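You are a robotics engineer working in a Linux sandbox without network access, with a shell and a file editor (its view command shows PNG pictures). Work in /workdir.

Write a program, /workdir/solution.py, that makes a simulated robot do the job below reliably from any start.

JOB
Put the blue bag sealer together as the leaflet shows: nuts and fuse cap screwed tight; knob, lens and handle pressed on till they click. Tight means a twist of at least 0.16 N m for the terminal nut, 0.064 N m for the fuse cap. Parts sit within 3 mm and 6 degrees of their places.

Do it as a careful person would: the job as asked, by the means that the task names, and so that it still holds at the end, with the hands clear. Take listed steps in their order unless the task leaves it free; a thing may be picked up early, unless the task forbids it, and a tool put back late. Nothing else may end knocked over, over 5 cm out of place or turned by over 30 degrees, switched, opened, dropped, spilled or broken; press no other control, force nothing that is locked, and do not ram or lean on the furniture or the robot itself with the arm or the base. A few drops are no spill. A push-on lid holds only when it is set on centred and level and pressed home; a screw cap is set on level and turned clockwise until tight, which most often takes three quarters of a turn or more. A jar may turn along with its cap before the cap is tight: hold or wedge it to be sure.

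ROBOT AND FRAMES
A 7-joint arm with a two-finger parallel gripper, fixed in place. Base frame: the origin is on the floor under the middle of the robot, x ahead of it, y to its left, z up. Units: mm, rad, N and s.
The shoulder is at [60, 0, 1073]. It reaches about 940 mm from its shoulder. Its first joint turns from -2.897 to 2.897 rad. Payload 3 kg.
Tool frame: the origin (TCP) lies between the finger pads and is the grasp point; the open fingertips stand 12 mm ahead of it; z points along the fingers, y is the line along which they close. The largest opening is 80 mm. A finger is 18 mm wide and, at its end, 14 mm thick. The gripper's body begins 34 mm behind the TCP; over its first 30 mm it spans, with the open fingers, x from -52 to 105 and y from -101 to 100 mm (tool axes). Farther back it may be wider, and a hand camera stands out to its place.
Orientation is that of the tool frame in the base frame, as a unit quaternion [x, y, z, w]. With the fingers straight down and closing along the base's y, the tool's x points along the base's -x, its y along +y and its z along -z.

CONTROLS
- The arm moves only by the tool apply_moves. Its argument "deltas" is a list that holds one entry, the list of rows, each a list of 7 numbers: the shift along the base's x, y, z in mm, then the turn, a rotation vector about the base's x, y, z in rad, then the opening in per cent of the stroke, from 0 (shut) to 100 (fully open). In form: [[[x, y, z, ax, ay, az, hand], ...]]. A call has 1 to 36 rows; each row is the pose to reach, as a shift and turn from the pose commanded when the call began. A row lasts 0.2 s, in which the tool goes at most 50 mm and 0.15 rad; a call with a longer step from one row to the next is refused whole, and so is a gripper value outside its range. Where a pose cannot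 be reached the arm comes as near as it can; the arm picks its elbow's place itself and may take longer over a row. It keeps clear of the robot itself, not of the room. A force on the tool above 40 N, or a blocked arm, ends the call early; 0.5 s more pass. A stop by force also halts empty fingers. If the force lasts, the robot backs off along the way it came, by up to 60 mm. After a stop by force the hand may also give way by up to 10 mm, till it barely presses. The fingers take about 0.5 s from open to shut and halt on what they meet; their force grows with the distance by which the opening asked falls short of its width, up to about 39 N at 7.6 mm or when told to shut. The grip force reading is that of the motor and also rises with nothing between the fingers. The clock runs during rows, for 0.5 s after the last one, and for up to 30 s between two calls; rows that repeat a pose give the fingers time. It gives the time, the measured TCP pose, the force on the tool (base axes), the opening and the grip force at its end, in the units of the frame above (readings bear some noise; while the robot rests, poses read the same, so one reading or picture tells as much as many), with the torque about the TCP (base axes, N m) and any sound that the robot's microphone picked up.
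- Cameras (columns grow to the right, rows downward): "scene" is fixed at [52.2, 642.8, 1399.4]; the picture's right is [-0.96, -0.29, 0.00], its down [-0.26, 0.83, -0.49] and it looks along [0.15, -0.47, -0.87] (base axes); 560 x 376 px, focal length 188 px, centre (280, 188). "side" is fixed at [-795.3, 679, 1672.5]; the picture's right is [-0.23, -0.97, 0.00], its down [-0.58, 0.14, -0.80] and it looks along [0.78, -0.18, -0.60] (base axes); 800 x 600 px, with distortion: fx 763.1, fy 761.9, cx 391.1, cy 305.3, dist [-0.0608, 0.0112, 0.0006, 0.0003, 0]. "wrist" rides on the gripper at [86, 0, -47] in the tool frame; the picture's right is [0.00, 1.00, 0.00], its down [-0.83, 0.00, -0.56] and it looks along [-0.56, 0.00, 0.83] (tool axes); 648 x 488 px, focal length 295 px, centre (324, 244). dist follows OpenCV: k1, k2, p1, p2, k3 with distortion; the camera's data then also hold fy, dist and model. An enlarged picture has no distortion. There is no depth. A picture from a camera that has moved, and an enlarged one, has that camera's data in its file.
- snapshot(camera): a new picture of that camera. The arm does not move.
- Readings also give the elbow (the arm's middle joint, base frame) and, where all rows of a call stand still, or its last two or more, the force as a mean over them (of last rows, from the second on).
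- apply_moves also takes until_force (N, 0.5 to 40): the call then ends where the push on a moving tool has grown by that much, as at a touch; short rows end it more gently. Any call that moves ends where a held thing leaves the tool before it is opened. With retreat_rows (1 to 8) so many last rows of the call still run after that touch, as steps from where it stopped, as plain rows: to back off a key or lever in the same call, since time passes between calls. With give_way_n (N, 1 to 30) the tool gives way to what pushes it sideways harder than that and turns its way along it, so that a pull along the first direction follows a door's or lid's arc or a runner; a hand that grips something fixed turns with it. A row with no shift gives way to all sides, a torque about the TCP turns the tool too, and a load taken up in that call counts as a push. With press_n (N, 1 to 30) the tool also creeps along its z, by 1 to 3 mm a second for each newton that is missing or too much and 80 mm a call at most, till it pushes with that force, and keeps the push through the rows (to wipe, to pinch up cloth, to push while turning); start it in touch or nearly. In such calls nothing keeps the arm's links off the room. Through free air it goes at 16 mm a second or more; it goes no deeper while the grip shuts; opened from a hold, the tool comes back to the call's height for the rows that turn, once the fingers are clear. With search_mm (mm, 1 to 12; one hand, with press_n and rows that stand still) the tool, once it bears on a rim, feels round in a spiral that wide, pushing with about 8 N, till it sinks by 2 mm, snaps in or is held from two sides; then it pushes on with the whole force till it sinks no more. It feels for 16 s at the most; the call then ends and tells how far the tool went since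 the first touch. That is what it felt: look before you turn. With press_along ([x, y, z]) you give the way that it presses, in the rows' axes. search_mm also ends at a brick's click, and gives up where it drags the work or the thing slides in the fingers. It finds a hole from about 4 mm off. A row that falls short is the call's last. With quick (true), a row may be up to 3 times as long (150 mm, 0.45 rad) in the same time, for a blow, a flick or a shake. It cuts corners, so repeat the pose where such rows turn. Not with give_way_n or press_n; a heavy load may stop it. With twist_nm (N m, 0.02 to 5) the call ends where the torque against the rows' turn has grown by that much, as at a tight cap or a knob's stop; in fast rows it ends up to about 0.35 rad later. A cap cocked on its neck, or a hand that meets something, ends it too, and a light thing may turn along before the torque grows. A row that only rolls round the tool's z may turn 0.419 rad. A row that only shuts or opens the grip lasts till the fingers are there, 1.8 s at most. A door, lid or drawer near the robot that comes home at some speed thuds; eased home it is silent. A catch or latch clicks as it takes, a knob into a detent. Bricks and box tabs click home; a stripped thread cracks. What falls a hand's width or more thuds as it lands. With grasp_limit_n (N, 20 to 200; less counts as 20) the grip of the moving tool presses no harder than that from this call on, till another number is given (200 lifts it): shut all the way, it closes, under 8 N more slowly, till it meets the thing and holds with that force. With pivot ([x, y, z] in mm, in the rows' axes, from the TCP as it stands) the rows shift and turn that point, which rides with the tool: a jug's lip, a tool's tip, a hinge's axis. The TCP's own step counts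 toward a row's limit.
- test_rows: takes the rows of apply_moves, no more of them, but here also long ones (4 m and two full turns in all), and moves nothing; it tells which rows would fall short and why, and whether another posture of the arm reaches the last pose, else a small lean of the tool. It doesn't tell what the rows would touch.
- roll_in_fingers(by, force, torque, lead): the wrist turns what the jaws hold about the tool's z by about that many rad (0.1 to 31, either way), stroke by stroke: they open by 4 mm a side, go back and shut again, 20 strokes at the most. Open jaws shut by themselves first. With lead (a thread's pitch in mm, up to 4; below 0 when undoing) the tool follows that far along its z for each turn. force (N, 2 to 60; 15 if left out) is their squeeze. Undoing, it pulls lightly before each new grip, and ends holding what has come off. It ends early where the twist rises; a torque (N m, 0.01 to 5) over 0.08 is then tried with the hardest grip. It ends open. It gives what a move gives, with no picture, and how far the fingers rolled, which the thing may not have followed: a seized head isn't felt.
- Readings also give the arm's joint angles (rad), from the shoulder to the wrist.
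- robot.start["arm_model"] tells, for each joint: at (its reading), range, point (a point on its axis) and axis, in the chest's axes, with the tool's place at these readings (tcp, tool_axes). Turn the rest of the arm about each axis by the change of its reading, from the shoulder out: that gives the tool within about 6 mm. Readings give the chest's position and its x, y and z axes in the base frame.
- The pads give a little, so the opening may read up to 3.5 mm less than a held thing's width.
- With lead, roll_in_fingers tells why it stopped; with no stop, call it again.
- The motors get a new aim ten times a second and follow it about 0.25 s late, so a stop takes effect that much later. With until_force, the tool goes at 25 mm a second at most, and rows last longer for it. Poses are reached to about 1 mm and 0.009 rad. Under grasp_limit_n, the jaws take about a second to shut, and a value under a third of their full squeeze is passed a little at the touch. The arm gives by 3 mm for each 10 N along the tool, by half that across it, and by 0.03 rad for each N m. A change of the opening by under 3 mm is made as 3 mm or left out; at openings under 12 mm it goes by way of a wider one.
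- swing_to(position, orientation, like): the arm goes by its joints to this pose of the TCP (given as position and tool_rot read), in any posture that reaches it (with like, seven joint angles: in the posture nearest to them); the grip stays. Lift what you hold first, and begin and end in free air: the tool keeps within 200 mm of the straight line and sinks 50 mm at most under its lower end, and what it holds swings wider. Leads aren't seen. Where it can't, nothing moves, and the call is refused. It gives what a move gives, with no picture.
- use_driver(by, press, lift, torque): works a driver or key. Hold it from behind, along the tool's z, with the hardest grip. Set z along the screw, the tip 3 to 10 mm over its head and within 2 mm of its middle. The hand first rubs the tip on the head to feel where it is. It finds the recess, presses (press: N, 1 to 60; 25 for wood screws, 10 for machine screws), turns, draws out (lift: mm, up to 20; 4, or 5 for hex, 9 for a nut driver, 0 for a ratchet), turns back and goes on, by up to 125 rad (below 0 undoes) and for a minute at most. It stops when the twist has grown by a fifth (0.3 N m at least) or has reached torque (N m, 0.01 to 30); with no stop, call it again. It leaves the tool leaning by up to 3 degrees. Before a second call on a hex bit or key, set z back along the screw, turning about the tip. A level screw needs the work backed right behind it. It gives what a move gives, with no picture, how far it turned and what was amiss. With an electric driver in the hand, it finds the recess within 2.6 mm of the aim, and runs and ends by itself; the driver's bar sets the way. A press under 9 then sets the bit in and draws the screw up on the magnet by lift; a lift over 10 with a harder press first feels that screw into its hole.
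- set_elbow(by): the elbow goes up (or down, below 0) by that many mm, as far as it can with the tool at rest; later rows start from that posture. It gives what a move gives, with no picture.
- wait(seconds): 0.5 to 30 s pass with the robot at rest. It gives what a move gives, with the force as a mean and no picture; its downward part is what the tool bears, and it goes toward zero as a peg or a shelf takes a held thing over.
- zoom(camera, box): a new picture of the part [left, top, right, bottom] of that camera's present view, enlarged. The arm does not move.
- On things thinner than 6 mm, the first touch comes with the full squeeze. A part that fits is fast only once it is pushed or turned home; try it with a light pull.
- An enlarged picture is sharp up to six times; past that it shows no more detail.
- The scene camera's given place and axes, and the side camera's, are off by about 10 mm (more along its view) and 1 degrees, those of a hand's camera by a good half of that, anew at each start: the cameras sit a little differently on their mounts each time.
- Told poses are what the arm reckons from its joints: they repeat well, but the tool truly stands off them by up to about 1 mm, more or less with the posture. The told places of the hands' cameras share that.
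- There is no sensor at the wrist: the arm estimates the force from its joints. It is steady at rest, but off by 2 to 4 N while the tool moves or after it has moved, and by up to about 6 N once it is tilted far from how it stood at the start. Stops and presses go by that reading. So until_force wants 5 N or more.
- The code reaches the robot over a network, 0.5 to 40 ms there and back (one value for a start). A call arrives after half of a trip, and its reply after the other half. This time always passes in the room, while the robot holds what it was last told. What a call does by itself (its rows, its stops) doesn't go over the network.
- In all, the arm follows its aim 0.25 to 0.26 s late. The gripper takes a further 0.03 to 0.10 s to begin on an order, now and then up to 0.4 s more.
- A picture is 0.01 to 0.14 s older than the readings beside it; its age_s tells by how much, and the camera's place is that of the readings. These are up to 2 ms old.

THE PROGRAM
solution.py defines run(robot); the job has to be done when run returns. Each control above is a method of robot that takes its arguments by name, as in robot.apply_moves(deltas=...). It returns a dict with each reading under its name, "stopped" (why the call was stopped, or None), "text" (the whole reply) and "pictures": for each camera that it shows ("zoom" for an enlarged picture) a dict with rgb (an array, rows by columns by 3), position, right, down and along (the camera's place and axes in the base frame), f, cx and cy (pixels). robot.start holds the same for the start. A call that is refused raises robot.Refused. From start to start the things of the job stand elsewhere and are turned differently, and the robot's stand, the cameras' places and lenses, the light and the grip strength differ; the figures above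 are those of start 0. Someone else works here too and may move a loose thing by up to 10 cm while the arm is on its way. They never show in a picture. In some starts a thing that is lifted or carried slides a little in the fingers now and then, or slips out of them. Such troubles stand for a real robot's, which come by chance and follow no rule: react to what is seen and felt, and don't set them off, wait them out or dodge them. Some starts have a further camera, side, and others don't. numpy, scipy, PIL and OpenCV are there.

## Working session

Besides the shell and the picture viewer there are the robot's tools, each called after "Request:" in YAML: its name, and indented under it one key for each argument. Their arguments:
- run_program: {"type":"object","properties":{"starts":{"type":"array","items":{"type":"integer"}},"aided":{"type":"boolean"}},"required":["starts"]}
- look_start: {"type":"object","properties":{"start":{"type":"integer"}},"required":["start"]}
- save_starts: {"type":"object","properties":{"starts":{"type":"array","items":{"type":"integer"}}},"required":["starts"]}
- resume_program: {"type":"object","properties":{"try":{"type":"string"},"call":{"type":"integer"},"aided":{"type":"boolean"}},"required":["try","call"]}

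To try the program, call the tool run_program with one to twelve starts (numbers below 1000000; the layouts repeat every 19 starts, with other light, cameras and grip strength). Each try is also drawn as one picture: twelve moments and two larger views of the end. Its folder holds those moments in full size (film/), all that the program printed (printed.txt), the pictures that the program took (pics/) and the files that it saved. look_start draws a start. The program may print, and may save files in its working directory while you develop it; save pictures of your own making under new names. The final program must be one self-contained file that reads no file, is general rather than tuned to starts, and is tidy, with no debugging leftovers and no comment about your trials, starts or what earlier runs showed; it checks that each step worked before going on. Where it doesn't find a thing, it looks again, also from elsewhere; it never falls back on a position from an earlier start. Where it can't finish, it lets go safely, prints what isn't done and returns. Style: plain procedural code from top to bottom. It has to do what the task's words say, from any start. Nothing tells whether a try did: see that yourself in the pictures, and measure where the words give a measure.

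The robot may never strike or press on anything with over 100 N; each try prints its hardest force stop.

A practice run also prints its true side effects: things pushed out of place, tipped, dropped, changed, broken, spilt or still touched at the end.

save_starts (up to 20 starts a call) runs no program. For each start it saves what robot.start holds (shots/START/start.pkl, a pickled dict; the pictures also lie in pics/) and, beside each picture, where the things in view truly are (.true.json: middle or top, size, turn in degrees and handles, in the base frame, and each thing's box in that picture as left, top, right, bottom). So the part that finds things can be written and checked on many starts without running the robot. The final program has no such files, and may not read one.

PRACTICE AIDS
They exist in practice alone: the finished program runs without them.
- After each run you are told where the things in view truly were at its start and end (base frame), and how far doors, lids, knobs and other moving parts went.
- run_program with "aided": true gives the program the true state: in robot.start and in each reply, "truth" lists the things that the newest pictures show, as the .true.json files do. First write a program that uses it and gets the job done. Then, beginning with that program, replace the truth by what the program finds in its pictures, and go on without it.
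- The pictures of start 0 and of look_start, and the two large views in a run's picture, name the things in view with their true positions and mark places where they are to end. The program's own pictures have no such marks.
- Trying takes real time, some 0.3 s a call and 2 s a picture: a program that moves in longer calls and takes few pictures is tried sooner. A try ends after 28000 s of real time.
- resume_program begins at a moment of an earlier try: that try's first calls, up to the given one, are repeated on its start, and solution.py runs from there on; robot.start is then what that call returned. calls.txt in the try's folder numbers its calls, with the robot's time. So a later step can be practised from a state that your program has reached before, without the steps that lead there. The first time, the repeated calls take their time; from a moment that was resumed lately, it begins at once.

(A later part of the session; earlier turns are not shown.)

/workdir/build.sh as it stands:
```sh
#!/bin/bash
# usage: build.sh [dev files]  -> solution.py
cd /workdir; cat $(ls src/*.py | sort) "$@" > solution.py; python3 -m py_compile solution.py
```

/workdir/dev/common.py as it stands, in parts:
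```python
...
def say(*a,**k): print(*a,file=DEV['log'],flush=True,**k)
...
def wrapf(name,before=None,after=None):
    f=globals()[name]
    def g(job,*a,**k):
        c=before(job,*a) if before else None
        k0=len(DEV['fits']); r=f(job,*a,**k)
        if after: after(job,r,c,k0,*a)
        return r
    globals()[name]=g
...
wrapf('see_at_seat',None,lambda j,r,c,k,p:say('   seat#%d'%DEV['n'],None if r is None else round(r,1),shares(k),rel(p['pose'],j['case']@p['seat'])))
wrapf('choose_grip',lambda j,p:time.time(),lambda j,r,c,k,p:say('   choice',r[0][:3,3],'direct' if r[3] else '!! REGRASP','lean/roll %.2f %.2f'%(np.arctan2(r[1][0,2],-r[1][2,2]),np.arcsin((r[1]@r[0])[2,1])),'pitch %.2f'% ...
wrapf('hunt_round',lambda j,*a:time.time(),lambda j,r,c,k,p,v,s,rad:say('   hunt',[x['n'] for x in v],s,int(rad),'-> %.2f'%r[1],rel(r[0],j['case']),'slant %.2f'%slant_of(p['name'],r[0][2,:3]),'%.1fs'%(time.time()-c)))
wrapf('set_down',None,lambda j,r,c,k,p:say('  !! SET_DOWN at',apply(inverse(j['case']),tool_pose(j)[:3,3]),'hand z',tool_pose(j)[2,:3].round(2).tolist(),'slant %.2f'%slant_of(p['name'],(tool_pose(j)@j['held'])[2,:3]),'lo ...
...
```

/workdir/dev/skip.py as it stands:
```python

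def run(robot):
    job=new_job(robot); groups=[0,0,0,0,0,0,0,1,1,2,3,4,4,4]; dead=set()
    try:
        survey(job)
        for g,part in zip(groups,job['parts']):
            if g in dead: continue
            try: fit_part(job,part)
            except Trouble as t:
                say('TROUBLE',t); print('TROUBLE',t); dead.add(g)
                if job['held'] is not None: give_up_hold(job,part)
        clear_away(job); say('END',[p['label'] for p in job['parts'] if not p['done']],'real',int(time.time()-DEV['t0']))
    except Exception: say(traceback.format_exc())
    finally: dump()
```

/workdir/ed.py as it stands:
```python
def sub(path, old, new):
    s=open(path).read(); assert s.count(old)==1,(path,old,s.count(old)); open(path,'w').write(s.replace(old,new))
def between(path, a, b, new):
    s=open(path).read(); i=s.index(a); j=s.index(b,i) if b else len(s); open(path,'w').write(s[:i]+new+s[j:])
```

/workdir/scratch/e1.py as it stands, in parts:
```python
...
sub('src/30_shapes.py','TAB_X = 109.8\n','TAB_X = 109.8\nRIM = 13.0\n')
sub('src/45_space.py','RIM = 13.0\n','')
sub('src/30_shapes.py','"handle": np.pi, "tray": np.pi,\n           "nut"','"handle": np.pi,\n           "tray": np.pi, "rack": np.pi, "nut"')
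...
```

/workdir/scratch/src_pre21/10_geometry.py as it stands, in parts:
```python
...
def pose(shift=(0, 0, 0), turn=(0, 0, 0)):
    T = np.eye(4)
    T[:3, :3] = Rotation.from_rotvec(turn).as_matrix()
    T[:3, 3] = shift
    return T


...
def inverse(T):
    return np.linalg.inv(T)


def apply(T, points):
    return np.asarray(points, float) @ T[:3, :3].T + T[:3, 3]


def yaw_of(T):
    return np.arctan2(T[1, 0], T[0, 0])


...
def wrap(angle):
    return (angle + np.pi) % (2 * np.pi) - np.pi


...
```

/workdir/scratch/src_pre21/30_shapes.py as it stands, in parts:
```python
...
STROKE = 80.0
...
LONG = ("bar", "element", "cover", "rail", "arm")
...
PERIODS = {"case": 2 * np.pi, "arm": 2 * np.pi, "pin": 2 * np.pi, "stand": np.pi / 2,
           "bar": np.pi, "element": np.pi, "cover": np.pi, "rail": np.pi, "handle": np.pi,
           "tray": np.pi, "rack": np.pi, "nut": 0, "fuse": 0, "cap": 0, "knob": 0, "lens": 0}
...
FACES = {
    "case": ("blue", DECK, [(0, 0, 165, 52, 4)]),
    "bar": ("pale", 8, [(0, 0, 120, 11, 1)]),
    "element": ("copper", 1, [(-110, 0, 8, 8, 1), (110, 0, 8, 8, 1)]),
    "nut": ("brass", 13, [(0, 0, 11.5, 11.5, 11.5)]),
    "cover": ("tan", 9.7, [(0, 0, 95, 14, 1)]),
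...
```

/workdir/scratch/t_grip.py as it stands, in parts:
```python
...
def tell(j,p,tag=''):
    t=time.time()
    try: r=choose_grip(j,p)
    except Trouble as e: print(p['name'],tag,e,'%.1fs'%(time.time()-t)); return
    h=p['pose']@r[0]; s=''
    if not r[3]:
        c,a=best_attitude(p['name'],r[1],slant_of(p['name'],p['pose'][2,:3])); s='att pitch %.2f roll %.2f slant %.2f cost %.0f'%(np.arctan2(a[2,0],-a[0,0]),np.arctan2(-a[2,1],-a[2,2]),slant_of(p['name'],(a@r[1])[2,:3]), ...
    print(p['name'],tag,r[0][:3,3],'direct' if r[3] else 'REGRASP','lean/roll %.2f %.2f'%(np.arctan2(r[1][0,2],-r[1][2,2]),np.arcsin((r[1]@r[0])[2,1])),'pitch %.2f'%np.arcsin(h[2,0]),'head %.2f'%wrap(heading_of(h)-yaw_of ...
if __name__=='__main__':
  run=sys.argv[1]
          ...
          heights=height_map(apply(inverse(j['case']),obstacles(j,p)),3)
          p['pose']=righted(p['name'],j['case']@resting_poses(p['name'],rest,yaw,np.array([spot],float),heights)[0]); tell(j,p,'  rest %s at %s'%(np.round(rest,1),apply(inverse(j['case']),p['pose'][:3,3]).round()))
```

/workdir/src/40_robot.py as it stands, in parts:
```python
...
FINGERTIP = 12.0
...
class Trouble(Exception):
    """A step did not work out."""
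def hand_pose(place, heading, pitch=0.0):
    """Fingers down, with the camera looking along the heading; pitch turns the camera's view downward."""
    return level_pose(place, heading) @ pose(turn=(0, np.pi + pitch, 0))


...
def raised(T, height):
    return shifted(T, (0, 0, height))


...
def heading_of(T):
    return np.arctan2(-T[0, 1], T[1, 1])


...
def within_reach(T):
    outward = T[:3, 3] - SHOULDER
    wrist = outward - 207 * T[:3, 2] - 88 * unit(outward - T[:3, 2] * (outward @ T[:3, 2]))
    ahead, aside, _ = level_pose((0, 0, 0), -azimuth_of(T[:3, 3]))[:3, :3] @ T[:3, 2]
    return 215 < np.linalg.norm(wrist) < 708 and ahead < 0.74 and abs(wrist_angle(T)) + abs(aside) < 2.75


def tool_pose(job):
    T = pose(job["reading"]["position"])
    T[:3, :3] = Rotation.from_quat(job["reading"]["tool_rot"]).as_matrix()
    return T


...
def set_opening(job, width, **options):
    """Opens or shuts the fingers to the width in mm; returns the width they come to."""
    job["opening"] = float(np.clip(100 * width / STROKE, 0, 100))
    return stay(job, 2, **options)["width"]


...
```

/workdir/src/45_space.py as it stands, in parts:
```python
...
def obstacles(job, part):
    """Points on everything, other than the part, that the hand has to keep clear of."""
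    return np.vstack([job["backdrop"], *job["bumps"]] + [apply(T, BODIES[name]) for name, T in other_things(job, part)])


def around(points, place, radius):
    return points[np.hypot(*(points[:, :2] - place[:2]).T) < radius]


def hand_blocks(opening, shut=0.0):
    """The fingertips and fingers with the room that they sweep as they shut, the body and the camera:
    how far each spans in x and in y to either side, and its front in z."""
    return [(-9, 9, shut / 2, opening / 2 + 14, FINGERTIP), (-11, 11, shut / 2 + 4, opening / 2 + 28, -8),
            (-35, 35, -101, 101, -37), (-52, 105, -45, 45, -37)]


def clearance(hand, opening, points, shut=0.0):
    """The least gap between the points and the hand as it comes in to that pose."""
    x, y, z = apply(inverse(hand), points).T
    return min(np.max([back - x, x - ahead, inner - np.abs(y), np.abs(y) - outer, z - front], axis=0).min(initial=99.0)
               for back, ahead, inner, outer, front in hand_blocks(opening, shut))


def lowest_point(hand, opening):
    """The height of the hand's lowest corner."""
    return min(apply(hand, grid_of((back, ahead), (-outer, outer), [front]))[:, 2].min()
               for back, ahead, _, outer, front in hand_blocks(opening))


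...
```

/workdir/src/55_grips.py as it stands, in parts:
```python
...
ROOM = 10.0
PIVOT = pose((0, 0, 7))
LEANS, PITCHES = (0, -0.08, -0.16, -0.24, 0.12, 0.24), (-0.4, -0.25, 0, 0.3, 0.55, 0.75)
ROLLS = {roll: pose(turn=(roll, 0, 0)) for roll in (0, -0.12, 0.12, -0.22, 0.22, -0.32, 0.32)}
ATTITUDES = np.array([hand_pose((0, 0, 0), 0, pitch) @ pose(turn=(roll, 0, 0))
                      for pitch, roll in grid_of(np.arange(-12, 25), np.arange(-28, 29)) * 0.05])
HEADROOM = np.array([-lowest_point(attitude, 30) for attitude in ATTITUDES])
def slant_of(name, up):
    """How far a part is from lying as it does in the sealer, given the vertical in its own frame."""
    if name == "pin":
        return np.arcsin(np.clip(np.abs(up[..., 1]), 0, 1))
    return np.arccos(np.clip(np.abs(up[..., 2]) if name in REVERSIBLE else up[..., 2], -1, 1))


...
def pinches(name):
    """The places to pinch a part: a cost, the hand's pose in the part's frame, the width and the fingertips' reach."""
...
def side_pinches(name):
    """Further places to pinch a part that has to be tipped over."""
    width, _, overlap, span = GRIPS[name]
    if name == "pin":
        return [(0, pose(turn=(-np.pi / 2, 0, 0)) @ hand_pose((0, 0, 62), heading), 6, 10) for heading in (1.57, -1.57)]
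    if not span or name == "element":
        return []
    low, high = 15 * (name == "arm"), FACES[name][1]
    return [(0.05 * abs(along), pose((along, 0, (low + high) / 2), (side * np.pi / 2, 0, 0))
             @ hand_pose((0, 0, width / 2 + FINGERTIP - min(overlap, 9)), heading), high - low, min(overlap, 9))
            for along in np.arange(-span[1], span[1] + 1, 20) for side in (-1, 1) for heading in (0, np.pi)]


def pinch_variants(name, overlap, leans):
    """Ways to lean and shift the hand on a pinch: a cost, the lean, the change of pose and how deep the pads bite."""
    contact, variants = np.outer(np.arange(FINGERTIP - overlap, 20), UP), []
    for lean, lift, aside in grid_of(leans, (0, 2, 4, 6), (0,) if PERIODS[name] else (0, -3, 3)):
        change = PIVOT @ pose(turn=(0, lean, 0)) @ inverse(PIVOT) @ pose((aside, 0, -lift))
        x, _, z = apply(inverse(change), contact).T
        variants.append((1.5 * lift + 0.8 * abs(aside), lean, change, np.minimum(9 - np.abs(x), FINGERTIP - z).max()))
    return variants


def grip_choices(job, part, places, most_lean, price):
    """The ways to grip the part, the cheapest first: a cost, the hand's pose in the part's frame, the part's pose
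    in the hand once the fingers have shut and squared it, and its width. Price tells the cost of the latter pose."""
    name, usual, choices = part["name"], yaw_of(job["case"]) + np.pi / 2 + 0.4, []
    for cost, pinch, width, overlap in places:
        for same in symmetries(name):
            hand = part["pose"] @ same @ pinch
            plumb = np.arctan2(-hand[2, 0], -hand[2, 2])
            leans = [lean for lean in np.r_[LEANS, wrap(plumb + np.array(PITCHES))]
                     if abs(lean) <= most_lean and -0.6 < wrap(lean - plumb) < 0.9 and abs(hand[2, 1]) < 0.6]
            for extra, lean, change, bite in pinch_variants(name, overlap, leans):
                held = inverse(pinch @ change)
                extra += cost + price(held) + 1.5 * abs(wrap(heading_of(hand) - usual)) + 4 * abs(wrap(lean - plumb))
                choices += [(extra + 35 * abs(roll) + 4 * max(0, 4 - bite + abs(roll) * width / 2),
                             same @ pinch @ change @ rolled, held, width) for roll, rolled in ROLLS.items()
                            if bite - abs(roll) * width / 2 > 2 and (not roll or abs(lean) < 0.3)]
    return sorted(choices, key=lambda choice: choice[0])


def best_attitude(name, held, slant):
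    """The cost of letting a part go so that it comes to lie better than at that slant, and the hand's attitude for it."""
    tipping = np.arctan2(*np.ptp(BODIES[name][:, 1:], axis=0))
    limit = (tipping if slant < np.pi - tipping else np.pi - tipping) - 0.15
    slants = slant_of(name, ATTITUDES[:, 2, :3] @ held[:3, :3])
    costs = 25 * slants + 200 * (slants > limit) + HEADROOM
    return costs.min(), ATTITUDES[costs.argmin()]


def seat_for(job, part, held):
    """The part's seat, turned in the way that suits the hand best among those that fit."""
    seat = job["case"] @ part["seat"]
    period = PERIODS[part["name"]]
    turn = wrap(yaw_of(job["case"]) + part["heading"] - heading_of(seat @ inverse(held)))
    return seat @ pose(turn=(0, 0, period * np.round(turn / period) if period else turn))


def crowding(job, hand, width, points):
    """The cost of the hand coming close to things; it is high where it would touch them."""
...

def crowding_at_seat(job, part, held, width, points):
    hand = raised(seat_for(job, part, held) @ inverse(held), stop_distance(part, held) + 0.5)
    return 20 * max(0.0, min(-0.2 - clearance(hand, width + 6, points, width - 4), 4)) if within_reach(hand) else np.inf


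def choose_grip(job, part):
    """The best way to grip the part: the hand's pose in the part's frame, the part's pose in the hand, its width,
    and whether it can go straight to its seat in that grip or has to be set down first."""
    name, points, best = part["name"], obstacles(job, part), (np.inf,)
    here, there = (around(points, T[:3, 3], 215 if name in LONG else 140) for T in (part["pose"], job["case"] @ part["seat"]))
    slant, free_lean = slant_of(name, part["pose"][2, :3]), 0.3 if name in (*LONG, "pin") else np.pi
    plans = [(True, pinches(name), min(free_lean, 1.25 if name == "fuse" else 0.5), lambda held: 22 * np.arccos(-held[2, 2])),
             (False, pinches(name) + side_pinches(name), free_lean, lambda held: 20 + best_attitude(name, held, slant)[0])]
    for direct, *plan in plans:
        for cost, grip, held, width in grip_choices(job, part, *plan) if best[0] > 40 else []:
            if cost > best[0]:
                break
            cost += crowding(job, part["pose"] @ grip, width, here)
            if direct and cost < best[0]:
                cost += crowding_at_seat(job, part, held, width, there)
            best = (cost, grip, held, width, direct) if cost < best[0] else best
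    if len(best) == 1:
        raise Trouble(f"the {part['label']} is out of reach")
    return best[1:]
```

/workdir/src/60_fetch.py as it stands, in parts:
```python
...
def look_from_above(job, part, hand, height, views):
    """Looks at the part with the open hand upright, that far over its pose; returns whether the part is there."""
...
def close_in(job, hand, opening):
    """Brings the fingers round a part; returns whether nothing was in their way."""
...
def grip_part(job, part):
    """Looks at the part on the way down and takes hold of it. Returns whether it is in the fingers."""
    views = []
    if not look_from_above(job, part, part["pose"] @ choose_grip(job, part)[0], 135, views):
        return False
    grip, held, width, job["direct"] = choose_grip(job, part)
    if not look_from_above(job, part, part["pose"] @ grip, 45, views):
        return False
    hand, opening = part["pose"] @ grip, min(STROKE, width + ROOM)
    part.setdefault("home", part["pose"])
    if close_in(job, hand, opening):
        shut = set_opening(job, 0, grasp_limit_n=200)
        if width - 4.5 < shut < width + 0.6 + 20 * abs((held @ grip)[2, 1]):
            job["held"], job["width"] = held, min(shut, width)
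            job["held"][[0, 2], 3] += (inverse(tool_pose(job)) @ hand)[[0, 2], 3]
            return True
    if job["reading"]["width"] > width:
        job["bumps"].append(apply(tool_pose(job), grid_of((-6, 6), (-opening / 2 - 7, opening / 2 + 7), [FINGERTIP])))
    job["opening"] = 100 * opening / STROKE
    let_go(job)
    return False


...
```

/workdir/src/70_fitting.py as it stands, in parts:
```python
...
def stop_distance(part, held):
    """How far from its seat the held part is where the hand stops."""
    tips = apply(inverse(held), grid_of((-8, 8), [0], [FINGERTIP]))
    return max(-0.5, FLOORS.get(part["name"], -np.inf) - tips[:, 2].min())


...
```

```bash
cd /workdir && cat > /tmp/e3.py <<'EOF'
from ed import *
sub('src/45_space.py','''(-35, 35, -101, 101, -37), (-52, 105, -45, 45, -37)]''','''(-35, 35, -101, 101, -38), (-52, 90, -45, 45, -46), (-52, 105, -45, 45, -57)]''')
sub('src/40_robot.py','ahead < 0.74','ahead < 0.55')
p='src/55_grips.py'
sub(p,'(-0.4, -0.25, 0, 0.3, 0.55, 0.75)','(-0.53, -0.3, 0, 0.3, 0.6, 0.9)')
sub(p,'''(0, 2, 4, 6), (0,) if''','''np.arange(0, 11, 1 if name == "fuse" else 2), (0,) if''')
sub(p,'''-0.6 < wrap(lean - plumb) < 0.9 and''','''-0.6 < wrap(lean - plumb) < 1 and''')
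sub(p,'''            for extra, lean, change, bite in pinch_variants(name, overlap, leans):''','''            for extra, lean, change, bite in pinch_variants(name, overlap, leans):''')
sub(p,'''    return variants
''','''    return [variant for variant in variants if variant[3] > 1.4]
''')
sub(p,'''if bite - abs(roll) * width / 2 > 2 and (not roll or abs(lean) < 0.3)]''','''if not roll or abs(lean) < 0.3 and bite - abs(roll) * width / 2 > 2]''')
sub(p,'''np.arange(-12, 25), np.arange(-28, 29)''','''np.arange(-16, 25), np.arange(-28, 29)''')
sub(p,'''    low, high = 15 * (name == "arm"), FACES[name][1]
    return [(0.05 * abs(along), pose((along, 0, (low + high) / 2), (side * np.pi / 2, 0, 0))
             @ hand_pose((0, 0, width / 2 + FINGERTIP - min(overlap, 9)), heading), high - low, min(overlap, 9))
            for along in np.arange(-span[1], span[1] + 1, 20) for side in (-1, 1) for heading in (0, np.pi)]
''','''    low, high = 15 * (name == "arm"), FACES[name][1]
    sides = [(np.pi / 2, width, high - low), (-np.pi / 2, width, high - low), (np.pi, high - low, width)]
    return [(0.05 * abs(along), pose((along, 0, (low + high) / 2), (turn, 0, 0))
             @ hand_pose((0, 0, depth / 2 + FINGERTIP - min(overlap, 8)), heading), across, min(overlap, 8))
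            for along in np.arange(-span[1], span[1] + 1, 20) for turn, depth, across in sides for heading in (0, np.pi)]
''')
sub(p,'''    turn = wrap(yaw_of(job["case"]) + part["heading"] - heading_of''','''    turn = wrap(yaw_of(job["case"]) + part["heading"] + part["swing"] - heading_of''')
between(p,'def crowding_at_seat(',None,'''def crowding_at_seat(job, part, held, width, points):
    """The cost of the hand coming close to things at the seat, and the swing from its usual heading that helps most."""
    costs = []
    for swing in np.arange(-4, 5) * np.pi / 6 if held[2, 2] > -0.9 and not PERIODS[part["name"]] else [0.0]:
        hand = raised(seat_for(job, dict(part, swing=swing), held) @ inverse(held), stop_distance(part, held) + 0.5)
        depth = np.clip(-0.2 - clearance(hand, width + 6, points, width - 4), 0, 4) if within_reach(hand) else np.inf
        costs.append((20 * depth + abs(swing), swing))
    return min(costs)


def choose_grip(job, part):
    """The best way to grip the part: the hand's pose in the part's frame ("hand"), the part's pose in the hand
    ("held"), its width, whether it can go straight to its seat or has to be set down first, and the swing there."""
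    name, points, best = part["name"], obstacles(job, part), {"cost": np.inf}
    here, there = (around(points, T[:3, 3], 215 if name in LONG else 170) for T in (part["pose"], job["case"] @ part["seat"]))
    slant, free_lean = slant_of(name, part["pose"][2, :3]), 0.3 if name in (*LONG, "pin") else np.pi
    plans = [(True, pinches(name), min(free_lean, 1.25 if name == "fuse" else 0.5), lambda held: 22 * np.arccos(-held[2, 2])),
             (False, pinches(name) + side_pinches(name), free_lean, lambda held: 20 + best_attitude(name, held, slant)[0])]
    for direct, *plan in plans:
        for cost, hand, held, width in grip_choices(job, part, *plan) if best["cost"] > 35 else []:
            if cost > best["cost"]:
                break
            cost += crowding(job, part["pose"] @ hand, width, here)
            extra, swing = crowding_at_seat(job, part, held, width, there) if direct and cost < best["cost"] else (0, 0.0)
            if cost + extra < best["cost"]:
                best = {"cost": cost + extra, "hand": hand, "held": held, "width": width, "direct": direct, "swing": swing}
    if "hand" not in best:
        raise Trouble(f"the {part['label']} is out of reach")
    return best
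''')
p='src/60_fetch.py'
between(p,'''    if not look_from_above(job, part, part["pose"] @ choose_grip''','''    if job["reading"]["width"] > width:''','''    if not look_from_above(job, part, part["pose"] @ choose_grip(job, part)["hand"], 135, views):
        return False
    grip = choose_grip(job, part)
    if not look_from_above(job, part, part["pose"] @ grip["hand"], 45, views):
        return False
    hand, width, opening = part["pose"] @ grip["hand"], grip["width"], min(STROKE, grip["width"] + ROOM)
    part.update(home=part["home"] if "home" in part else part["pose"], direct=grip["direct"], swing=grip["swing"])
    if close_in(job, hand, opening):
        shut = set_opening(job, 0, grasp_limit_n=200)
        if width - 4.5 < shut < width + 0.6 + 20 * abs((grip["held"] @ grip["hand"])[2, 1]):
            job["held"], job["width"] = grip["held"], min(shut, width)
            job["held"][[0, 2], 3] += (inverse(tool_pose(job)) @ hand)[[0, 2], 3]
            return True
''')
sub('src/70_fitting.py','job["direct"]','part["direct"]')
between('dev/common.py',"wrapf('choose_grip'","wrapf('hunt_round'",'''def grip_text(j,p,r):
    h=p['pose']@r['hand']; o=min(80,r['width']+ROOM)
    return '%s %s cost %.0f lean/roll %.2f %.2f pitch %.2f head %.2f swing %.1f gap %.1f low %.1f'%(r['hand'][:3,3],'direct' if r['direct'] else '!! REGRASP',r['cost'],np.arctan2(r['held'][0,2],-r['held'][2,2]),np.arcsin((r['held']@r['hand'])[2,1]),np.arcsin(h[2,0]),wrap(heading_of(h)-yaw_of(j['case'])),r['swing'],clearance(h,o,obstacles(j,p),r['width']-4),lowest_point(h,o)-j['case'][2,3])
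wrapf('choose_grip',lambda j,p:time.time(),lambda j,r,c,k,p:say('   choice',grip_text(j,p,r),'%.1fs'%(time.time()-c)))
''')
s=open('dev/common.py').read(); g=s[s.index('def grip_text'):s.index("wrapf('choose_grip'")]
between('scratch/t_grip.py',"    h=p['pose']@r[0]","if __name__","""    s=''
    if not r['direct']:
        c,a=best_attitude(p['name'],r['held'],slant_of(p['name'],p['pose'][2,:3])); s='att %.2f %.2f slant %.2f'%(np.arctan2(a[2,0],-a[0,0]),np.arctan2(-a[2,1],-a[2,2]),slant_of(p['name'],(a@r['held'])[2,:3]))
    print(p['name'],tag,grip_text(j,p,r),s,'%.1fs'%(time.time()-t))
"""+g)
sub('scratch/t_grip.py',"'  rest %s at %s'%(np.round(rest,1),apply(inverse(j['case']),p['pose'][:3,3]).round())","'  rest %s'%(np.round(rest,1))")
EOF
./py /tmp/e3.py && ./py scratch/t_grip.py 020_start9 all | grep -v "^rail\|^knob\|^lens" | cut -c1-170
```

```text
bar  [30.  0. 14.] direct cost 2 lean/roll -0.00 0.00 pitch -0.00 head 3.07 swing 0.0 gap 8.9 low 13.5  0.1s
bar   rest [1.6 0.  0. ] [11.3 16.9  4. ] !! REGRASP cost 73 lean/roll -0.18 -0.00 pitch 0.00 head -2.84 swing 0.0 gap 23.9 low 38.8 att -0.00 -0.60 slant 0.97 0.5s
bar   rest [1.6 0.  0. ] [-9.6 17.   4. ] !! REGRASP cost 72 lean/roll 0.05 -0.00 pitch -0.00 head 1.20 swing 0.0 gap 17.0 low 34.0 att -0.00 -0.60 slant 0.97 0.5s
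element  [80.   0.   6.5] direct cost 2 lean/roll -0.00 0.00 pitch -0.00 head 3.07 swing 0.0 gap 4.7 low 6.2  0.1s
nut  [ 0.   0.  15.5] direct cost 1 lean/roll -0.00 -0.00 pitch 0.00 head 2.62 swing 0.0 gap 3.3 low 7.6  0.2s
nut   rest [0.  1.6 0. ] [ 8.6  0.  11.2] !! REGRASP cost 52 lean/roll 1.27 0.00 pitch -0.30 head -2.84 swing 0.0 gap 1.8 low 6.0 att 0.95 -0.00 slant 0.32 0.1s
nut   rest [0.  1.6 0. ] [ 8.6  0.  11.2] !! REGRASP cost 56 lean/roll 1.27 0.00 pitch -0.30 head -1.94 swing 0.0 gap 0.9 low 10.4 att 0.95 -0.00 slant 0.32 0.1s
nut   rest [3.1 0.  0. ] [ 0.   3.  -2.5] !! REGRASP cost 88 lean/roll 2.61 0.53 pitch -0.53 head 1.87 swing 0.0 gap 9.3 low 0.6 att 0.95 -0.00 slant 1.66 0.3s
nut   rest [3.1 0.  0. ] [-2.9 -0.8 -2.5] !! REGRASP cost 94 lean/roll 2.61 -0.13 pitch -0.53 head 0.94 swing 0.0 gap 0.5 low 5.0 att 0.95 -0.00 slant 1.66 0.6s
nut  [ 0.   0.  15.5] direct cost 1 lean/roll -0.00 -0.00 pitch 0.00 head 2.62 swing 0.0 gap 3.3 low 7.8  0.3s
nut   rest [0.  1.6 0. ] [ 8.6  0.  11.2] !! REGRASP cost 53 lean/roll 1.27 0.00 pitch -0.30 head -2.84 swing 0.0 gap 1.7 low 5.9 att 0.95 -0.00 slant 0.32 0.1s
nut   rest [0.  1.6 0. ] [ 8.6  0.  11.2] !! REGRASP cost 56 lean/roll 1.27 0.00 pitch -0.30 head -1.94 swing 0.0 gap 0.9 low 10.5 att 0.95 -0.00 slant 0.32 0.1s
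nut   rest [3.1 0.  0. ] [ 0.   3.  -2.5] !! REGRASP cost 88 lean/roll 2.61 0.53 pitch -0.53 head 1.87 swing 0.0 gap 9.1 low 0.5 att 0.95 -0.00 slant 1.66 0.3s
nut   rest [3.1 0.  0. ] [-4.6  4.6 -2.7] !! REGRASP cost 94 lean/roll 2.61 0.37 pitch -0.53 head 1.99 swing 0.0 gap 0.3 low 5.2 att 0.95 -0.00 slant 1.66 0.6s
cover  [30.  0. 10.] direct cost 2 lean/roll -0.00 0.00 pitch -0.00 head 3.07 swing 0.0 gap 4.5 low 9.4  0.1s
cover   rest [1.6 0.  0. ] [ 1.4 18.1  4.9] !! REGRASP cost 73 lean/roll -0.20 -0.00 pitch -0.00 head -2.84 swing 0.0 gap 30.6 low 38.5 att -0.00 -0.60 slant 0.97 0.3s
cover   rest [1.6 0.  0. ] [-0.4 18.2  4.9] !! REGRASP cost 72 lean/roll -0.56 0.00 pitch -0.00 head 1.20 swing 0.0 gap 11.4 low 29.6 att -0.00 0.60 slant 0.97 0.3s
cover   rest [3.1 0.  0. ] [ 1.7  0.  -3.8] !! REGRASP cost 97 lean/roll 2.90 0.00 pitch -0.04 head -2.84 swing 0.0 gap 22.5 low 19.6 att 1.20 -0.00 slant 1.70 0.3s
cover   rest [3.1 0.  0. ] [-1.7 -0.  -3.8] !! REGRASP cost 96 lean/roll 2.90 0.00 pitch -0.18 head 1.20 swing 0.0 gap 4.4 low 9.3 att 1.20 -0.00 slant 1.70 0.3s
fuse  [ 0.  0. 32.] direct cost 0 lean/roll -0.00 -0.00 pitch 0.00 head 2.08 swing 0.0 gap 7.5 low 23.9  2.0s
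fuse   rest [0.  1.6 0. ] [12.3  0.  -3.7] direct cost 47 lean/roll -0.67 -0.00 pitch 0.90 head -2.84 swing -0.5 gap 31.6 low 0.7  1.2s
fuse   rest [0.  1.6 0. ] [12.7 -0.   3. ] direct cost 53 lean/roll 1.04 -0.00 pitch -0.53 head 1.20 swing -1.0 gap 0.6 low 4.8  1.4s
cap  [ 0.  0. 22.] direct cost 1 lean/roll -0.00 -0.00 pitch 0.00 head 1.57 swing 0.0 gap 3.2 low 14.3  0.3s
cap   rest [0.  1.6 0. ] [ 8.6  0.  17.7] !! REGRASP cost 52 lean/roll 1.27 0.00 pitch -0.30 head -2.84 swing 0.0 gap 1.9 low 6.2 att 0.95 -0.00 slant 0.32 0.1s
cap   rest [0.  1.6 0. ] [ 8.6  0.  17.7] !! REGRASP cost 56 lean/roll 1.27 0.00 pitch -0.30 head -1.94 swing 0.0 gap 0.8 low 10.5 att 0.95 -0.00 slant 0.32 0.2s
cap   rest [3.1 0.  0. ] [0.  3.5 9. ] !! REGRASP cost 79 lean/roll 2.61 0.53 pitch -0.53 head 1.87 swing 0.0 gap 8.8 low 3.1 att 0.95 -0.00 slant 1.66 0.3s
cap   rest [3.1 0.  0. ] [-2.5  2.5  9. ] !! REGRASP cost 82 lean/roll 2.61 0.36 pitch -0.53 head 1.99 swing 0.0 gap 1.9 low 7.4 att 0.95 -0.00 slant 1.66 0.3s
arm  [20. -0. 33.] direct cost 9 lean/roll -0.00 0.12 pitch 0.00 head 2.92 swing 0.0 gap 3.0 low 16.8  0.1s
arm   rest [1.6 0.  0. ] [-10.  22.  25.] !! REGRASP cost 104 lean/roll 0.50 0.00 pitch -0.00 head -2.84 swing 0.0 gap 29.9 low 27.8 att -0.00 -1.05 slant 0.52 0.2s
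arm   rest [1.6 0.  0. ] [-9.8 22.  25. ] !! REGRASP cost 103 lean/roll 0.02 0.00 pitch -0.00 head 1.20 swing 0.0 gap 29.8 low 44.0 att -0.00 1.05 slant 0.52 0.2s
arm   rest [-1.6  0.   0. ] [-10. -22.  25.] !! REGRASP cost 104 lean/roll -0.50 0.00 pitch -0.00 head -2.84 swing 0.0 gap 25.7 low 27.8 att -0.00 1.05 slant 0.52 0.2s
arm   rest [-1.6  0.   0. ] [ -9.8 -22.   25. ] !! REGRASP cost 103 lean/roll 0.02 0.00 pitch -0.00 head 1.20 swing 0.0 gap 29.8 low 44.0 att -0.00 -1.05 slant 0.52 0.2s
pin  [-0.  -3.6  3. ] direct cost 3 lean/roll -0.08 0.00 pitch -0.08 head 1.53 swing 0.0 gap 4.2 low 7.6  0.0s
pin   rest [1.6 0.  0. ] [-0.  61.7 -2.1] !! REGRASP cost 47 lean/roll -1.87 0.00 pitch -0.30 head 0.49 swing 0.0 gap 55.6 low 52.5 att 0.95 -0.00 slant 0.32 0.0s
pin   rest [1.6 0.  0. ] [-0.  61.7 -2.1] !! REGRASP cost 47 lean/roll -1.87 0.00 pitch -0.30 head 0.49 swing 0.0 gap 28.5 low 55.8 att 0.95 -0.00 slant 0.32 0.0s
```

```bash
cd /workdir && cat > /tmp/e4.py <<'EOF'
from ed import *
p='src/55_grips.py'
sub(p,'''    slants = slant_of(name, ATTITUDES[:, 2, :3] @ held[:3, :3])
    costs = 25 * slants + 200 * (slants > limit) + HEADROOM
''','''    ups = ATTITUDES[:, 2, :3] @ held[:3, :3]
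    slants = slant_of(name, ups)
    costs = 25 * slants + 200 * (slants > limit) + HEADROOM + 300 * np.abs(ups[:, 0]) * (name in LONG)
''')
EOF
./py /tmp/e4.py && ./build.sh dev/common.py dev/skip.py && python3 -m pyflakes solution.py 2>/dev/null | head
```

```text
(no output)
```

Request:
run_program:
  starts: [1,5,7,10,11,12,14,16]
  aided: true

```text
start 1: the program ran to its end; ended at 1337 s after 646 calls; force stops 0; side effects: none; picture: runs/022_start1/film.png
truly, at the start (base frame, mm): blue sealer case middle [519.0, 445.0, 757.0], turned -45.0 degrees; insulating bar middle [171.0, 577.0, 718.0], turned -49.0 degrees; heating element middle [203.0, 604.0, 715.0], turned -49.0 degrees; clamp rail middle [269.0, 662.0, 718.0], turned -49.0 degrees; clamp rail middle [299.0, 688.0, 718.0], turned -49.0 degrees; strip cover middle [236.0, 633.0, 719.0], turned -49.0 degrees; ceramic fuse middle [681.0, 91.0, 722.0], turned -42.0 degrees; blue pressure arm middle [429.0, 342.0, 724.0], turned -48.0 degrees; hinge pin middle [765.0, 183.0, 720.0], turned -42.0 degrees; terminal nut middle [712.0, 103.0, 712.0], turned 72.0 degrees; terminal nut middle [652.0, 107.0, 712.0], turned 161.0 degrees; fuse cap middle [633.0, 230.0, 719.0], turned 14.0 degrees; timer knob middle [671.0, 178.0, 714.0], turned -42.0 degrees; lamp lens middle [821.0, 164.0, 709.0], turned 154.0 degrees; arm handle middle [694.0, 258.0, 716.0], turned -42.0 degrees; strip tray middle [234.0, 632.0, 708.0], turned -49.0 degrees
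truly, at the end (base frame, mm): blue sealer case middle [518.0, 442.0, 757.0], turned -45.0 degrees; insulating bar middle [551.0, 426.0, 766.0], turned -45.0 degrees; heating element middle [551.0, 426.0, 771.0], turned -45.0 degrees; clamp rail middle [535.0, 410.0, 766.0], turned -45.0 degrees; clamp rail middle [567.0, 441.0, 766.0], turned -45.0 degrees; strip cover middle [551.0, 425.0, 768.0], turned -45.0 degrees; ceramic fuse middle [450.0, 459.0, 778.0], turned -60.0 degrees; blue pressure arm middle [529.0, 452.0, 795.0], turned -44.0 degrees; hinge pin middle [427.0, 546.0, 797.0], turned -45.0 degrees; terminal nut middle [474.0, 504.0, 778.0], turned 103.0 degrees; terminal nut middle [629.0, 347.0, 778.0], turned 74.0 degrees; fuse cap middle [450.0, 459.0, 784.0], turned -32.0 degrees; timer knob middle [517.0, 392.0, 773.0], turned -72.0 degrees; lamp lens middle [574.0, 335.0, 771.0], turned 64.0 degrees; arm handle middle [608.0, 376.0, 818.0], turned -44.0 degrees; bag sealer leaflet middle [810.0, 426.0, 841.0], turned -43.0 degrees
TROUBLE the handle does not sit right

start 5: the program ran to its end; ended at 1615 s after 741 calls; force stops 0; side effects: none; picture: runs/022_start5/film.png
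truly, at the start (base frame, mm): blue sealer case middle [506.0, 383.0, 757.0], turned -47.0 degrees; insulating bar middle [181.0, 513.0, 718.0], turned -45.0 degrees; heating element middle [211.0, 543.0, 715.0], turned -45.0 degrees; clamp rail middle [273.0, 605.0, 718.0], turned -45.0 degrees; clamp rail middle [301.0, 634.0, 718.0], turned -45.0 degrees; strip cover middle [242.0, 574.0, 719.0], turned -45.0 degrees; ceramic fuse middle [665.0, 30.0, 722.0], turned -50.0 degrees; blue pressure arm middle [397.0, 290.0, 724.0], turned -39.0 degrees; hinge pin middle [760.0, 110.0, 720.0], turned -50.0 degrees; terminal nut middle [593.0, 115.0, 712.0], turned -107.0 degrees; terminal nut middle [672.0, 131.0, 712.0], turned 161.0 degrees; fuse cap middle [687.0, 67.0, 719.0], turned 91.0 degrees; timer knob middle [748.0, 152.0, 714.0], turned -56.0 degrees; lamp lens middle [668.0, -10.0, 713.0], turned 88.0 degrees; arm handle middle [699.0, 193.0, 716.0], turned -50.0 degrees; knob tray middle [679.0, 121.0, 712.0], turned -50.0 degrees
truly, at the end (base frame, mm): blue sealer case middle [515.0, 385.0, 757.0], turned -50.0 degrees; insulating bar middle [548.0, 366.0, 766.0], turned -50.0 degrees; heating element middle [547.0, 366.0, 771.0], turned -50.0 degrees; clamp rail middle [531.0, 352.0, 766.0], turned -50.0 degrees; clamp rail middle [564.0, 379.0, 766.0], turned -49.0 degrees; strip cover middle [547.0, 367.0, 768.0], turned -50.0 degrees; blue pressure arm middle [527.0, 394.0, 795.0], turned -49.0 degrees; hinge pin middle [434.0, 497.0, 797.0], turned -49.0 degrees; terminal nut middle [618.0, 282.0, 778.0], turned -171.0 degrees; terminal nut middle [476.0, 450.0, 778.0], turned 98.0 degrees; fuse cap middle [449.0, 407.0, 784.0], turned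 73.0 degrees; timer knob middle [510.0, 335.0, 773.0], turned -119.0 degrees; lamp lens middle [660.0, -6.0, 713.0], turned 87.0 degrees; arm handle middle [600.0, 312.0, 818.0], turned -51.0 degrees; bag sealer leaflet middle [806.0, 353.0, 841.0], turned -45.0 degrees; knob tray middle [649.0, 121.0, 712.0], turned -40.0 degrees
TROUBLE the lamp lens does not sit right
TROUBLE the handle does not sit right

start 7: the program ran to its end; ended at 1456 s after 687 calls; force stops 1, the hardest at 40 N; side effects: crumb was pushed out of place; spoon was pushed out of place; basin was pushed out of place; biscuit half was pushed out of place; crumb was pushed out of place; crumb was pushed out of place; picture: runs/022_start7/film.png
truly, at the start (base frame, mm): blue sealer case middle [455.0, 535.0, 757.0], turned -45.0 degrees; insulating bar middle [82.0, 671.0, 718.0], turned -49.0 degrees; heating element middle [114.0, 699.0, 715.0], turned -49.0 degrees; clamp rail middle [180.0, 757.0, 718.0], turned -49.0 degrees; clamp rail middle [210.0, 783.0, 718.0], turned -49.0 degrees; strip cover middle [147.0, 728.0, 719.0], turned -49.0 degrees; ceramic fuse middle [645.0, 138.0, 722.0], turned -43.0 degrees; blue pressure arm middle [388.0, 401.0, 724.0], turned -36.0 degrees; hinge pin middle [730.0, 229.0, 720.0], turned -43.0 degrees; terminal nut middle [550.0, 219.0, 712.0], turned -43.0 degrees; terminal nut middle [585.0, 165.0, 712.0], turned -179.0 degrees; fuse cap middle [593.0, 265.0, 719.0], turned -43.0 degrees; timer knob middle [637.0, 225.0, 714.0], turned -43.0 degrees; lamp lens middle [603.0, 351.0, 709.0], turned 157.0 degrees; arm handle middle [660.0, 304.0, 716.0], turned -43.0 degrees; knob tray middle [649.0, 230.0,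 712.0], turned -43.0 degrees
truly, at the end (base frame, mm): blue sealer case middle [455.0, 535.0, 757.0], turned -45.0 degrees; insulating bar middle [489.0, 518.0, 766.0], turned -45.0 degrees; heating element middle [591.0, 560.0, 709.0], turned -47.0 degrees; clamp rail middle [180.0, 757.0, 718.0], turned -49.0 degrees; clamp rail middle [210.0, 783.0, 718.0], turned -49.0 degrees; strip cover middle [141.0, 722.0, 719.0], turned -45.0 degrees; blue pressure arm middle [464.0, 544.0, 794.0], turned -45.0 degrees; hinge pin middle [731.0, 229.0, 720.0], turned -43.0 degrees; terminal nut middle [551.0, 219.0, 712.0], turned -43.0 degrees; terminal nut middle [586.0, 166.0, 712.0], turned -179.0 degrees; fuse cap middle [593.0, 265.0, 719.0], turned -43.0 degrees; timer knob middle [637.0, 225.0, 714.0], turned -43.0 degrees; lamp lens middle [511.0, 428.0, 771.0], turned 84.0 degrees; arm handle middle [666.0, 303.0, 716.0], turned -43.0 degrees; broken biscuit middle [339.0, 673.0, 706.0], turned 69.0 degrees; bag sealer leaflet middle [765.0, 531.0, 841.0], turned -45.0 degrees
TROUBLE the heating element is not in sight
TROUBLE the fuse is not in sight
TROUBLE the timer knob is not in sight
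TROUBLE the pressure arm does not sit right

start 10: the program ran to its end; ended at 600 s after 253 calls; force stops 0; side effects: sealer wire on the floor; sealer wire is still touched; picture: runs/022_start10/film.png
truly, at the start (base frame, mm): blue sealer case middle [412.0, 410.0, 757.0], turned -45.0 degrees; insulating bar middle [85.0, 552.0, 718.0], turned -45.0 degrees; heating element middle [115.0, 582.0, 715.0], turned -45.0 degrees; clamp rail middle [177.0, 644.0, 718.0], turned -45.0 degrees; clamp rail middle [206.0, 673.0, 718.0], turned -45.0 degrees; strip cover middle [146.0, 613.0, 719.0], turned -45.0 degrees; ceramic fuse middle [569.0, 61.0, 722.0], turned -46.0 degrees; blue pressure arm middle [297.0, 313.0, 724.0], turned 119.0 degrees; hinge pin middle [659.0, 147.0, 720.0], turned -46.0 degrees; terminal nut middle [407.0, 149.0, 708.0], turned -76.0 degrees; terminal nut middle [482.0, 133.0, 712.0], turned 110.0 degrees; fuse cap middle [525.0, 70.0, 719.0], turned 9.0 degrees; timer knob middle [535.0, 152.0, 714.0], turned 132.0 degrees; lamp lens middle [590.0, 130.0, 713.0], turned 72.0 degrees; arm handle middle [593.0, 226.0, 716.0], turned -46.0 degrees; icing crumb middle [451.0, 676.0, 943.0], turned -45.0 degrees
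truly, at the end (base frame, mm): blue sealer case middle [409.0, 409.0, 757.0], turned -45.0 degrees; insulating bar middle [442.0, 392.0, 766.0], turned -45.0 degrees; heating element middle [248.0, -8.0, 52.0], turned 180.0 degrees; clamp rail middle [177.0, 644.0, 718.0], turned -45.0 degrees; clamp rail middle [206.0, 673.0, 718.0], turned -45.0 degrees; strip cover middle [146.0, 613.0, 719.0], turned -45.0 degrees; blue pressure arm middle [297.0, 313.0, 724.0], turned 119.0 degrees; hinge pin middle [659.0, 147.0, 720.0], turned -46.0 degrees; terminal nut middle [407.0, 149.0, 708.0], turned -76.0 degrees; terminal nut middle [482.0, 133.0, 712.0], turned 110.0 degrees; fuse cap middle [341.0, 426.0, 784.0], turned 9.0 degrees; timer knob middle [409.0, 359.0, 773.0], turned 103.0 degrees; lamp lens middle [465.0, 302.0, 771.0], turned 53.0 degrees; arm handle middle [593.0, 226.0, 716.0], turned -46.0 degrees; knob tray middle [578.0, 153.0, 712.0], turned -46.0 degrees; bag sealer leaflet middle [728.0, 406.0, 841.0], turned -41.0 degrees
TROUBLE the heating element is not in sight
TROUBLE the pressure arm is out of reach

start 11: the program ran to its end; ended at 1371 s after 581 calls; force stops 1, the hardest at 43 N; side effects: none; picture: runs/022_start11/film.png
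truly, at the start (base frame, mm): blue sealer case middle [389.0, 399.0, 757.0], turned -41.0 degrees; insulating bar middle [65.0, 555.0, 718.0], turned -38.0 degrees; heating element middle [91.0, 588.0, 715.0], turned -38.0 degrees; clamp rail middle [145.0, 657.0, 718.0], turned -38.0 degrees; clamp rail middle [170.0, 688.0, 718.0], turned -38.0 degrees; strip cover middle [118.0, 622.0, 719.0], turned -38.0 degrees; ceramic fuse middle [559.0, 67.0, 722.0], turned -44.0 degrees; blue pressure arm middle [319.0, 302.0, 724.0], turned -42.0 degrees; hinge pin middle [647.0, 155.0, 720.0], turned -44.0 degrees; terminal nut middle [535.0, 203.0, 712.0], turned -83.0 degrees; terminal nut middle [509.0, 109.0, 712.0], turned -44.0 degrees; fuse cap middle [552.0, 127.0, 719.0], turned 29.0 degrees; timer knob middle [573.0, 169.0, 714.0], turned -125.0 degrees; lamp lens middle [621.0, 88.0, 713.0], turned -67.0 degrees; arm handle middle [579.0, 232.0, 716.0], turned -44.0 degrees; icing crumb middle [451.0, 676.0, 943.0], turned -45.0 degrees
truly, at the end (base frame, mm): blue sealer case middle [460.0, 355.0, 757.0], turned -54.0 degrees; insulating bar middle [491.0, 334.0, 766.0], turned -54.0 degrees; heating element middle [490.0, 334.0, 771.0], turned -54.0 degrees; clamp rail middle [508.0, 347.0, 766.0], turned -54.0 degrees; clamp rail middle [473.0, 321.0, 766.0], turned -54.0 degrees; strip cover middle [490.0, 333.0, 768.0], turned -54.0 degrees; blue pressure arm middle [470.0, 362.0, 795.0], turned -53.0 degrees; hinge pin middle [385.0, 471.0, 797.0], turned -53.0 degrees; terminal nut middle [425.0, 423.0, 778.0], turned -154.0 degrees; terminal nut middle [556.0, 245.0, 778.0], turned -116.0 degrees; fuse cap middle [396.0, 382.0, 784.0], turned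 -14.0 degrees; timer knob middle [452.0, 305.0, 773.0], turned -168.0 degrees; lamp lens middle [499.0, 241.0, 771.0], turned -172.0 degrees; arm handle middle [557.0, 257.0, 822.0], turned -59.0 degrees; icing crumb middle [451.0, 676.0, 943.0], turned -45.0 degrees; broken biscuit middle [471.0, 673.0, 944.0], turned -45.0 degrees
TROUBLE the sealer's case is not in sight

start 12: the program ran to its end; ended at 1335 s after 623 calls; force stops 0; side effects: none; picture: runs/022_start12/film.png
truly, at the start (base frame, mm): blue sealer case middle [483.0, 497.0, 757.0], turned -48.0 degrees; insulating bar middle [132.0, 641.0, 718.0], turned -47.0 degrees; heating element middle [162.0, 669.0, 715.0], turned -47.0 degrees; clamp rail middle [227.0, 729.0, 718.0], turned -47.0 degrees; clamp rail middle [256.0, 756.0, 718.0], turned -47.0 degrees; strip cover middle [194.0, 699.0, 719.0], turned -47.0 degrees; ceramic fuse middle [654.0, 127.0, 722.0], turned -47.0 degrees; blue pressure arm middle [416.0, 407.0, 724.0], turned 137.0 degrees; hinge pin middle [746.0, 211.0, 720.0], turned -47.0 degrees; terminal nut middle [675.0, 214.0, 712.0], turned 4.0 degrees; terminal nut middle [593.0, 222.0, 712.0], turned -37.0 degrees; fuse cap middle [709.0, 137.0, 719.0], turned 141.0 degrees; timer knob middle [602.0, 281.0, 714.0], turned 78.0 degrees; lamp lens middle [674.0, 100.0, 713.0], turned 122.0 degrees; arm handle middle [682.0, 291.0, 716.0], turned -47.0 degrees; ring biscuit middle [857.0, -27.0, 727.0], turned -95.0 degrees
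truly, at the end (base frame, mm): blue sealer case middle [486.0, 489.0, 757.0], turned -48.0 degrees; insulating bar middle [518.0, 470.0, 766.0], turned -48.0 degrees; heating element middle [518.0, 471.0, 771.0], turned -49.0 degrees; clamp rail middle [502.0, 457.0, 766.0], turned -49.0 degrees; clamp rail middle [535.0, 486.0, 766.0], turned -49.0 degrees; strip cover middle [519.0, 471.0, 768.0], turned -48.0 degrees; blue pressure arm middle [497.0, 499.0, 795.0], turned -48.0 degrees; hinge pin middle [401.0, 598.0, 797.0], turned -47.0 degrees; terminal nut middle [445.0, 554.0, 778.0], turned -58.0 degrees; terminal nut middle [591.0, 389.0, 778.0], turned -99.0 degrees; fuse cap middle [419.0, 511.0, 784.0], turned 113.0 degrees; timer knob middle [482.0, 439.0, 773.0], turned -13.0 degrees; lamp lens middle [535.0, 380.0, 771.0], turned 35.0 degrees; arm handle middle [571.0, 418.0, 818.0], turned -49.0 degrees; bag sealer leaflet middle [771.0, 459.0, 841.0], turned -45.0 degrees; icing crumb middle [560.0, 723.0, 942.0], turned -45.0 degrees
TROUBLE the handle does not sit right

start 14: the program ran to its end; ended at 1423 s after 605 calls; force stops 0; side effects: none; picture: runs/022_start14/film.png
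truly, at the start (base frame, mm): blue sealer case middle [499.0, 491.0, 757.0], turned -46.0 degrees; insulating bar middle [142.0, 664.0, 718.0], turned -45.0 degrees; heating element middle [172.0, 694.0, 715.0], turned -45.0 degrees; clamp rail middle [234.0, 756.0, 718.0], turned -45.0 degrees; clamp rail middle [263.0, 784.0, 718.0], turned -45.0 degrees; strip cover middle [203.0, 725.0, 719.0], turned -45.0 degrees; ceramic fuse middle [705.0, 162.0, 722.0], turned -42.0 degrees; blue pressure arm middle [398.0, 423.0, 724.0], turned -39.0 degrees; hinge pin middle [788.0, 255.0, 720.0], turned -42.0 degrees; terminal nut middle [588.0, 233.0, 712.0], turned 63.0 degrees; terminal nut middle [711.0, 252.0, 712.0], turned -96.0 degrees; fuse cap middle [620.0, 263.0, 719.0], turned 22.0 degrees; timer knob middle [659.0, 300.0, 714.0], turned -27.0 degrees; lamp lens middle [658.0, 160.0, 713.0], turned 11.0 degrees; arm handle middle [717.0, 328.0, 716.0], turned -42.0 degrees; knob tray middle [707.0, 254.0, 712.0], turned -42.0 degrees
truly, at the end (base frame, mm): blue sealer case middle [498.0, 490.0, 757.0], turned -47.0 degrees; insulating bar middle [531.0, 472.0, 766.0], turned -47.0 degrees; heating element middle [446.0, 510.0, 789.0], turned -51.0 degrees; clamp rail middle [234.0, 756.0, 718.0], turned -45.0 degrees; clamp rail middle [263.0, 784.0, 718.0], turned -45.0 degrees; strip cover middle [203.0, 725.0, 719.0], turned -45.0 degrees; blue pressure arm middle [506.0, 499.0, 797.0], turned -47.0 degrees; hinge pin middle [789.0, 255.0, 720.0], turned -42.0 degrees; terminal nut middle [588.0, 233.0, 712.0], turned 63.0 degrees; terminal nut middle [712.0, 252.0, 712.0], turned -96.0 degrees; fuse cap middle [621.0, 263.0, 719.0], turned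 22.0 degrees; timer knob middle [657.0, 312.0, 714.0], turned -28.0 degrees; lamp lens middle [656.0, 163.0, 713.0], turned 13.0 degrees; arm handle middle [717.0, 333.0, 716.0], turned -45.0 degrees; icing crumb middle [593.0, 772.0, 942.0], turned -50.0 degrees; broken biscuit middle [577.0, 794.0, 944.0], turned -50.0 degrees
TROUBLE the heating element is not in sight
TROUBLE the fuse is out of reach
TROUBLE the timer knob does not sit right
TROUBLE the lamp lens does not sit right
TROUBLE the pressure arm does not sit right

start 16: the program ran to its end; ended at 1205 s after 518 calls; force stops 0; side effects: none; picture: runs/022_start16/film.png
truly, at the start (base frame, mm): blue sealer case middle [736.0, 37.0, 757.0], turned -91.0 degrees; insulating bar middle [589.0, 418.0, 718.0], turned -97.0 degrees; heating element middle [631.0, 413.0, 715.0], turned -97.0 degrees; clamp rail middle [718.0, 403.0, 718.0], turned -97.0 degrees; clamp rail middle [757.0, 398.0, 718.0], turned -97.0 degrees; strip cover middle [674.0, 408.0, 719.0], turned -97.0 degrees; ceramic fuse middle [608.0, -339.0, 722.0], turned -87.0 degrees; blue pressure arm middle [589.0, 73.0, 724.0], turned -92.0 degrees; hinge pin middle [733.0, -333.0, 720.0], turned -87.0 degrees; terminal nut middle [649.0, -291.0, 712.0], turned 20.0 degrees; terminal nut middle [623.0, -159.0, 708.0], turned -157.0 degrees; fuse cap middle [673.0, -230.0, 719.0], turned 6.0 degrees; timer knob middle [745.0, -290.0, 714.0], turned -177.0 degrees; lamp lens middle [579.0, -299.0, 713.0], turned 123.0 degrees; arm handle middle [735.0, -230.0, 716.0], turned -87.0 degrees
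truly, at the end (base frame, mm): blue sealer case middle [734.0, 38.0, 757.0], turned -92.0 degrees; insulating bar middle [746.0, 3.0, 766.0], turned -92.0 degrees; heating element middle [745.0, 3.0, 771.0], turned -92.0 degrees; clamp rail middle [723.0, 3.0, 766.0], turned -92.0 degrees; clamp rail middle [767.0, 1.0, 766.0], turned -92.0 degrees; strip cover middle [746.0, 2.0, 768.0], turned -92.0 degrees; ceramic fuse middle [700.0, 99.0, 778.0], turned -106.0 degrees; blue pressure arm middle [746.0, 38.0, 795.0], turned -92.0 degrees; hinge pin middle [747.0, 175.0, 797.0], turned -91.0 degrees; terminal nut middle [748.0, 112.0, 778.0], turned -39.0 degrees; terminal nut middle [742.0, -107.0, 778.0], turned 81.0 degrees; fuse cap middle [700.0, 99.0, 784.0], turned -24.0 degrees; timer knob middle [697.0, 4.0, 773.0], turned 108.0 degrees; lamp lens middle [695.0, -76.0, 771.0], turned 123.0 degrees; arm handle middle [743.0, -72.0, 817.0], turned -91.0 degrees; bag sealer leaflet middle [937.0, -180.0, 841.0], turned -91.0 degrees
```

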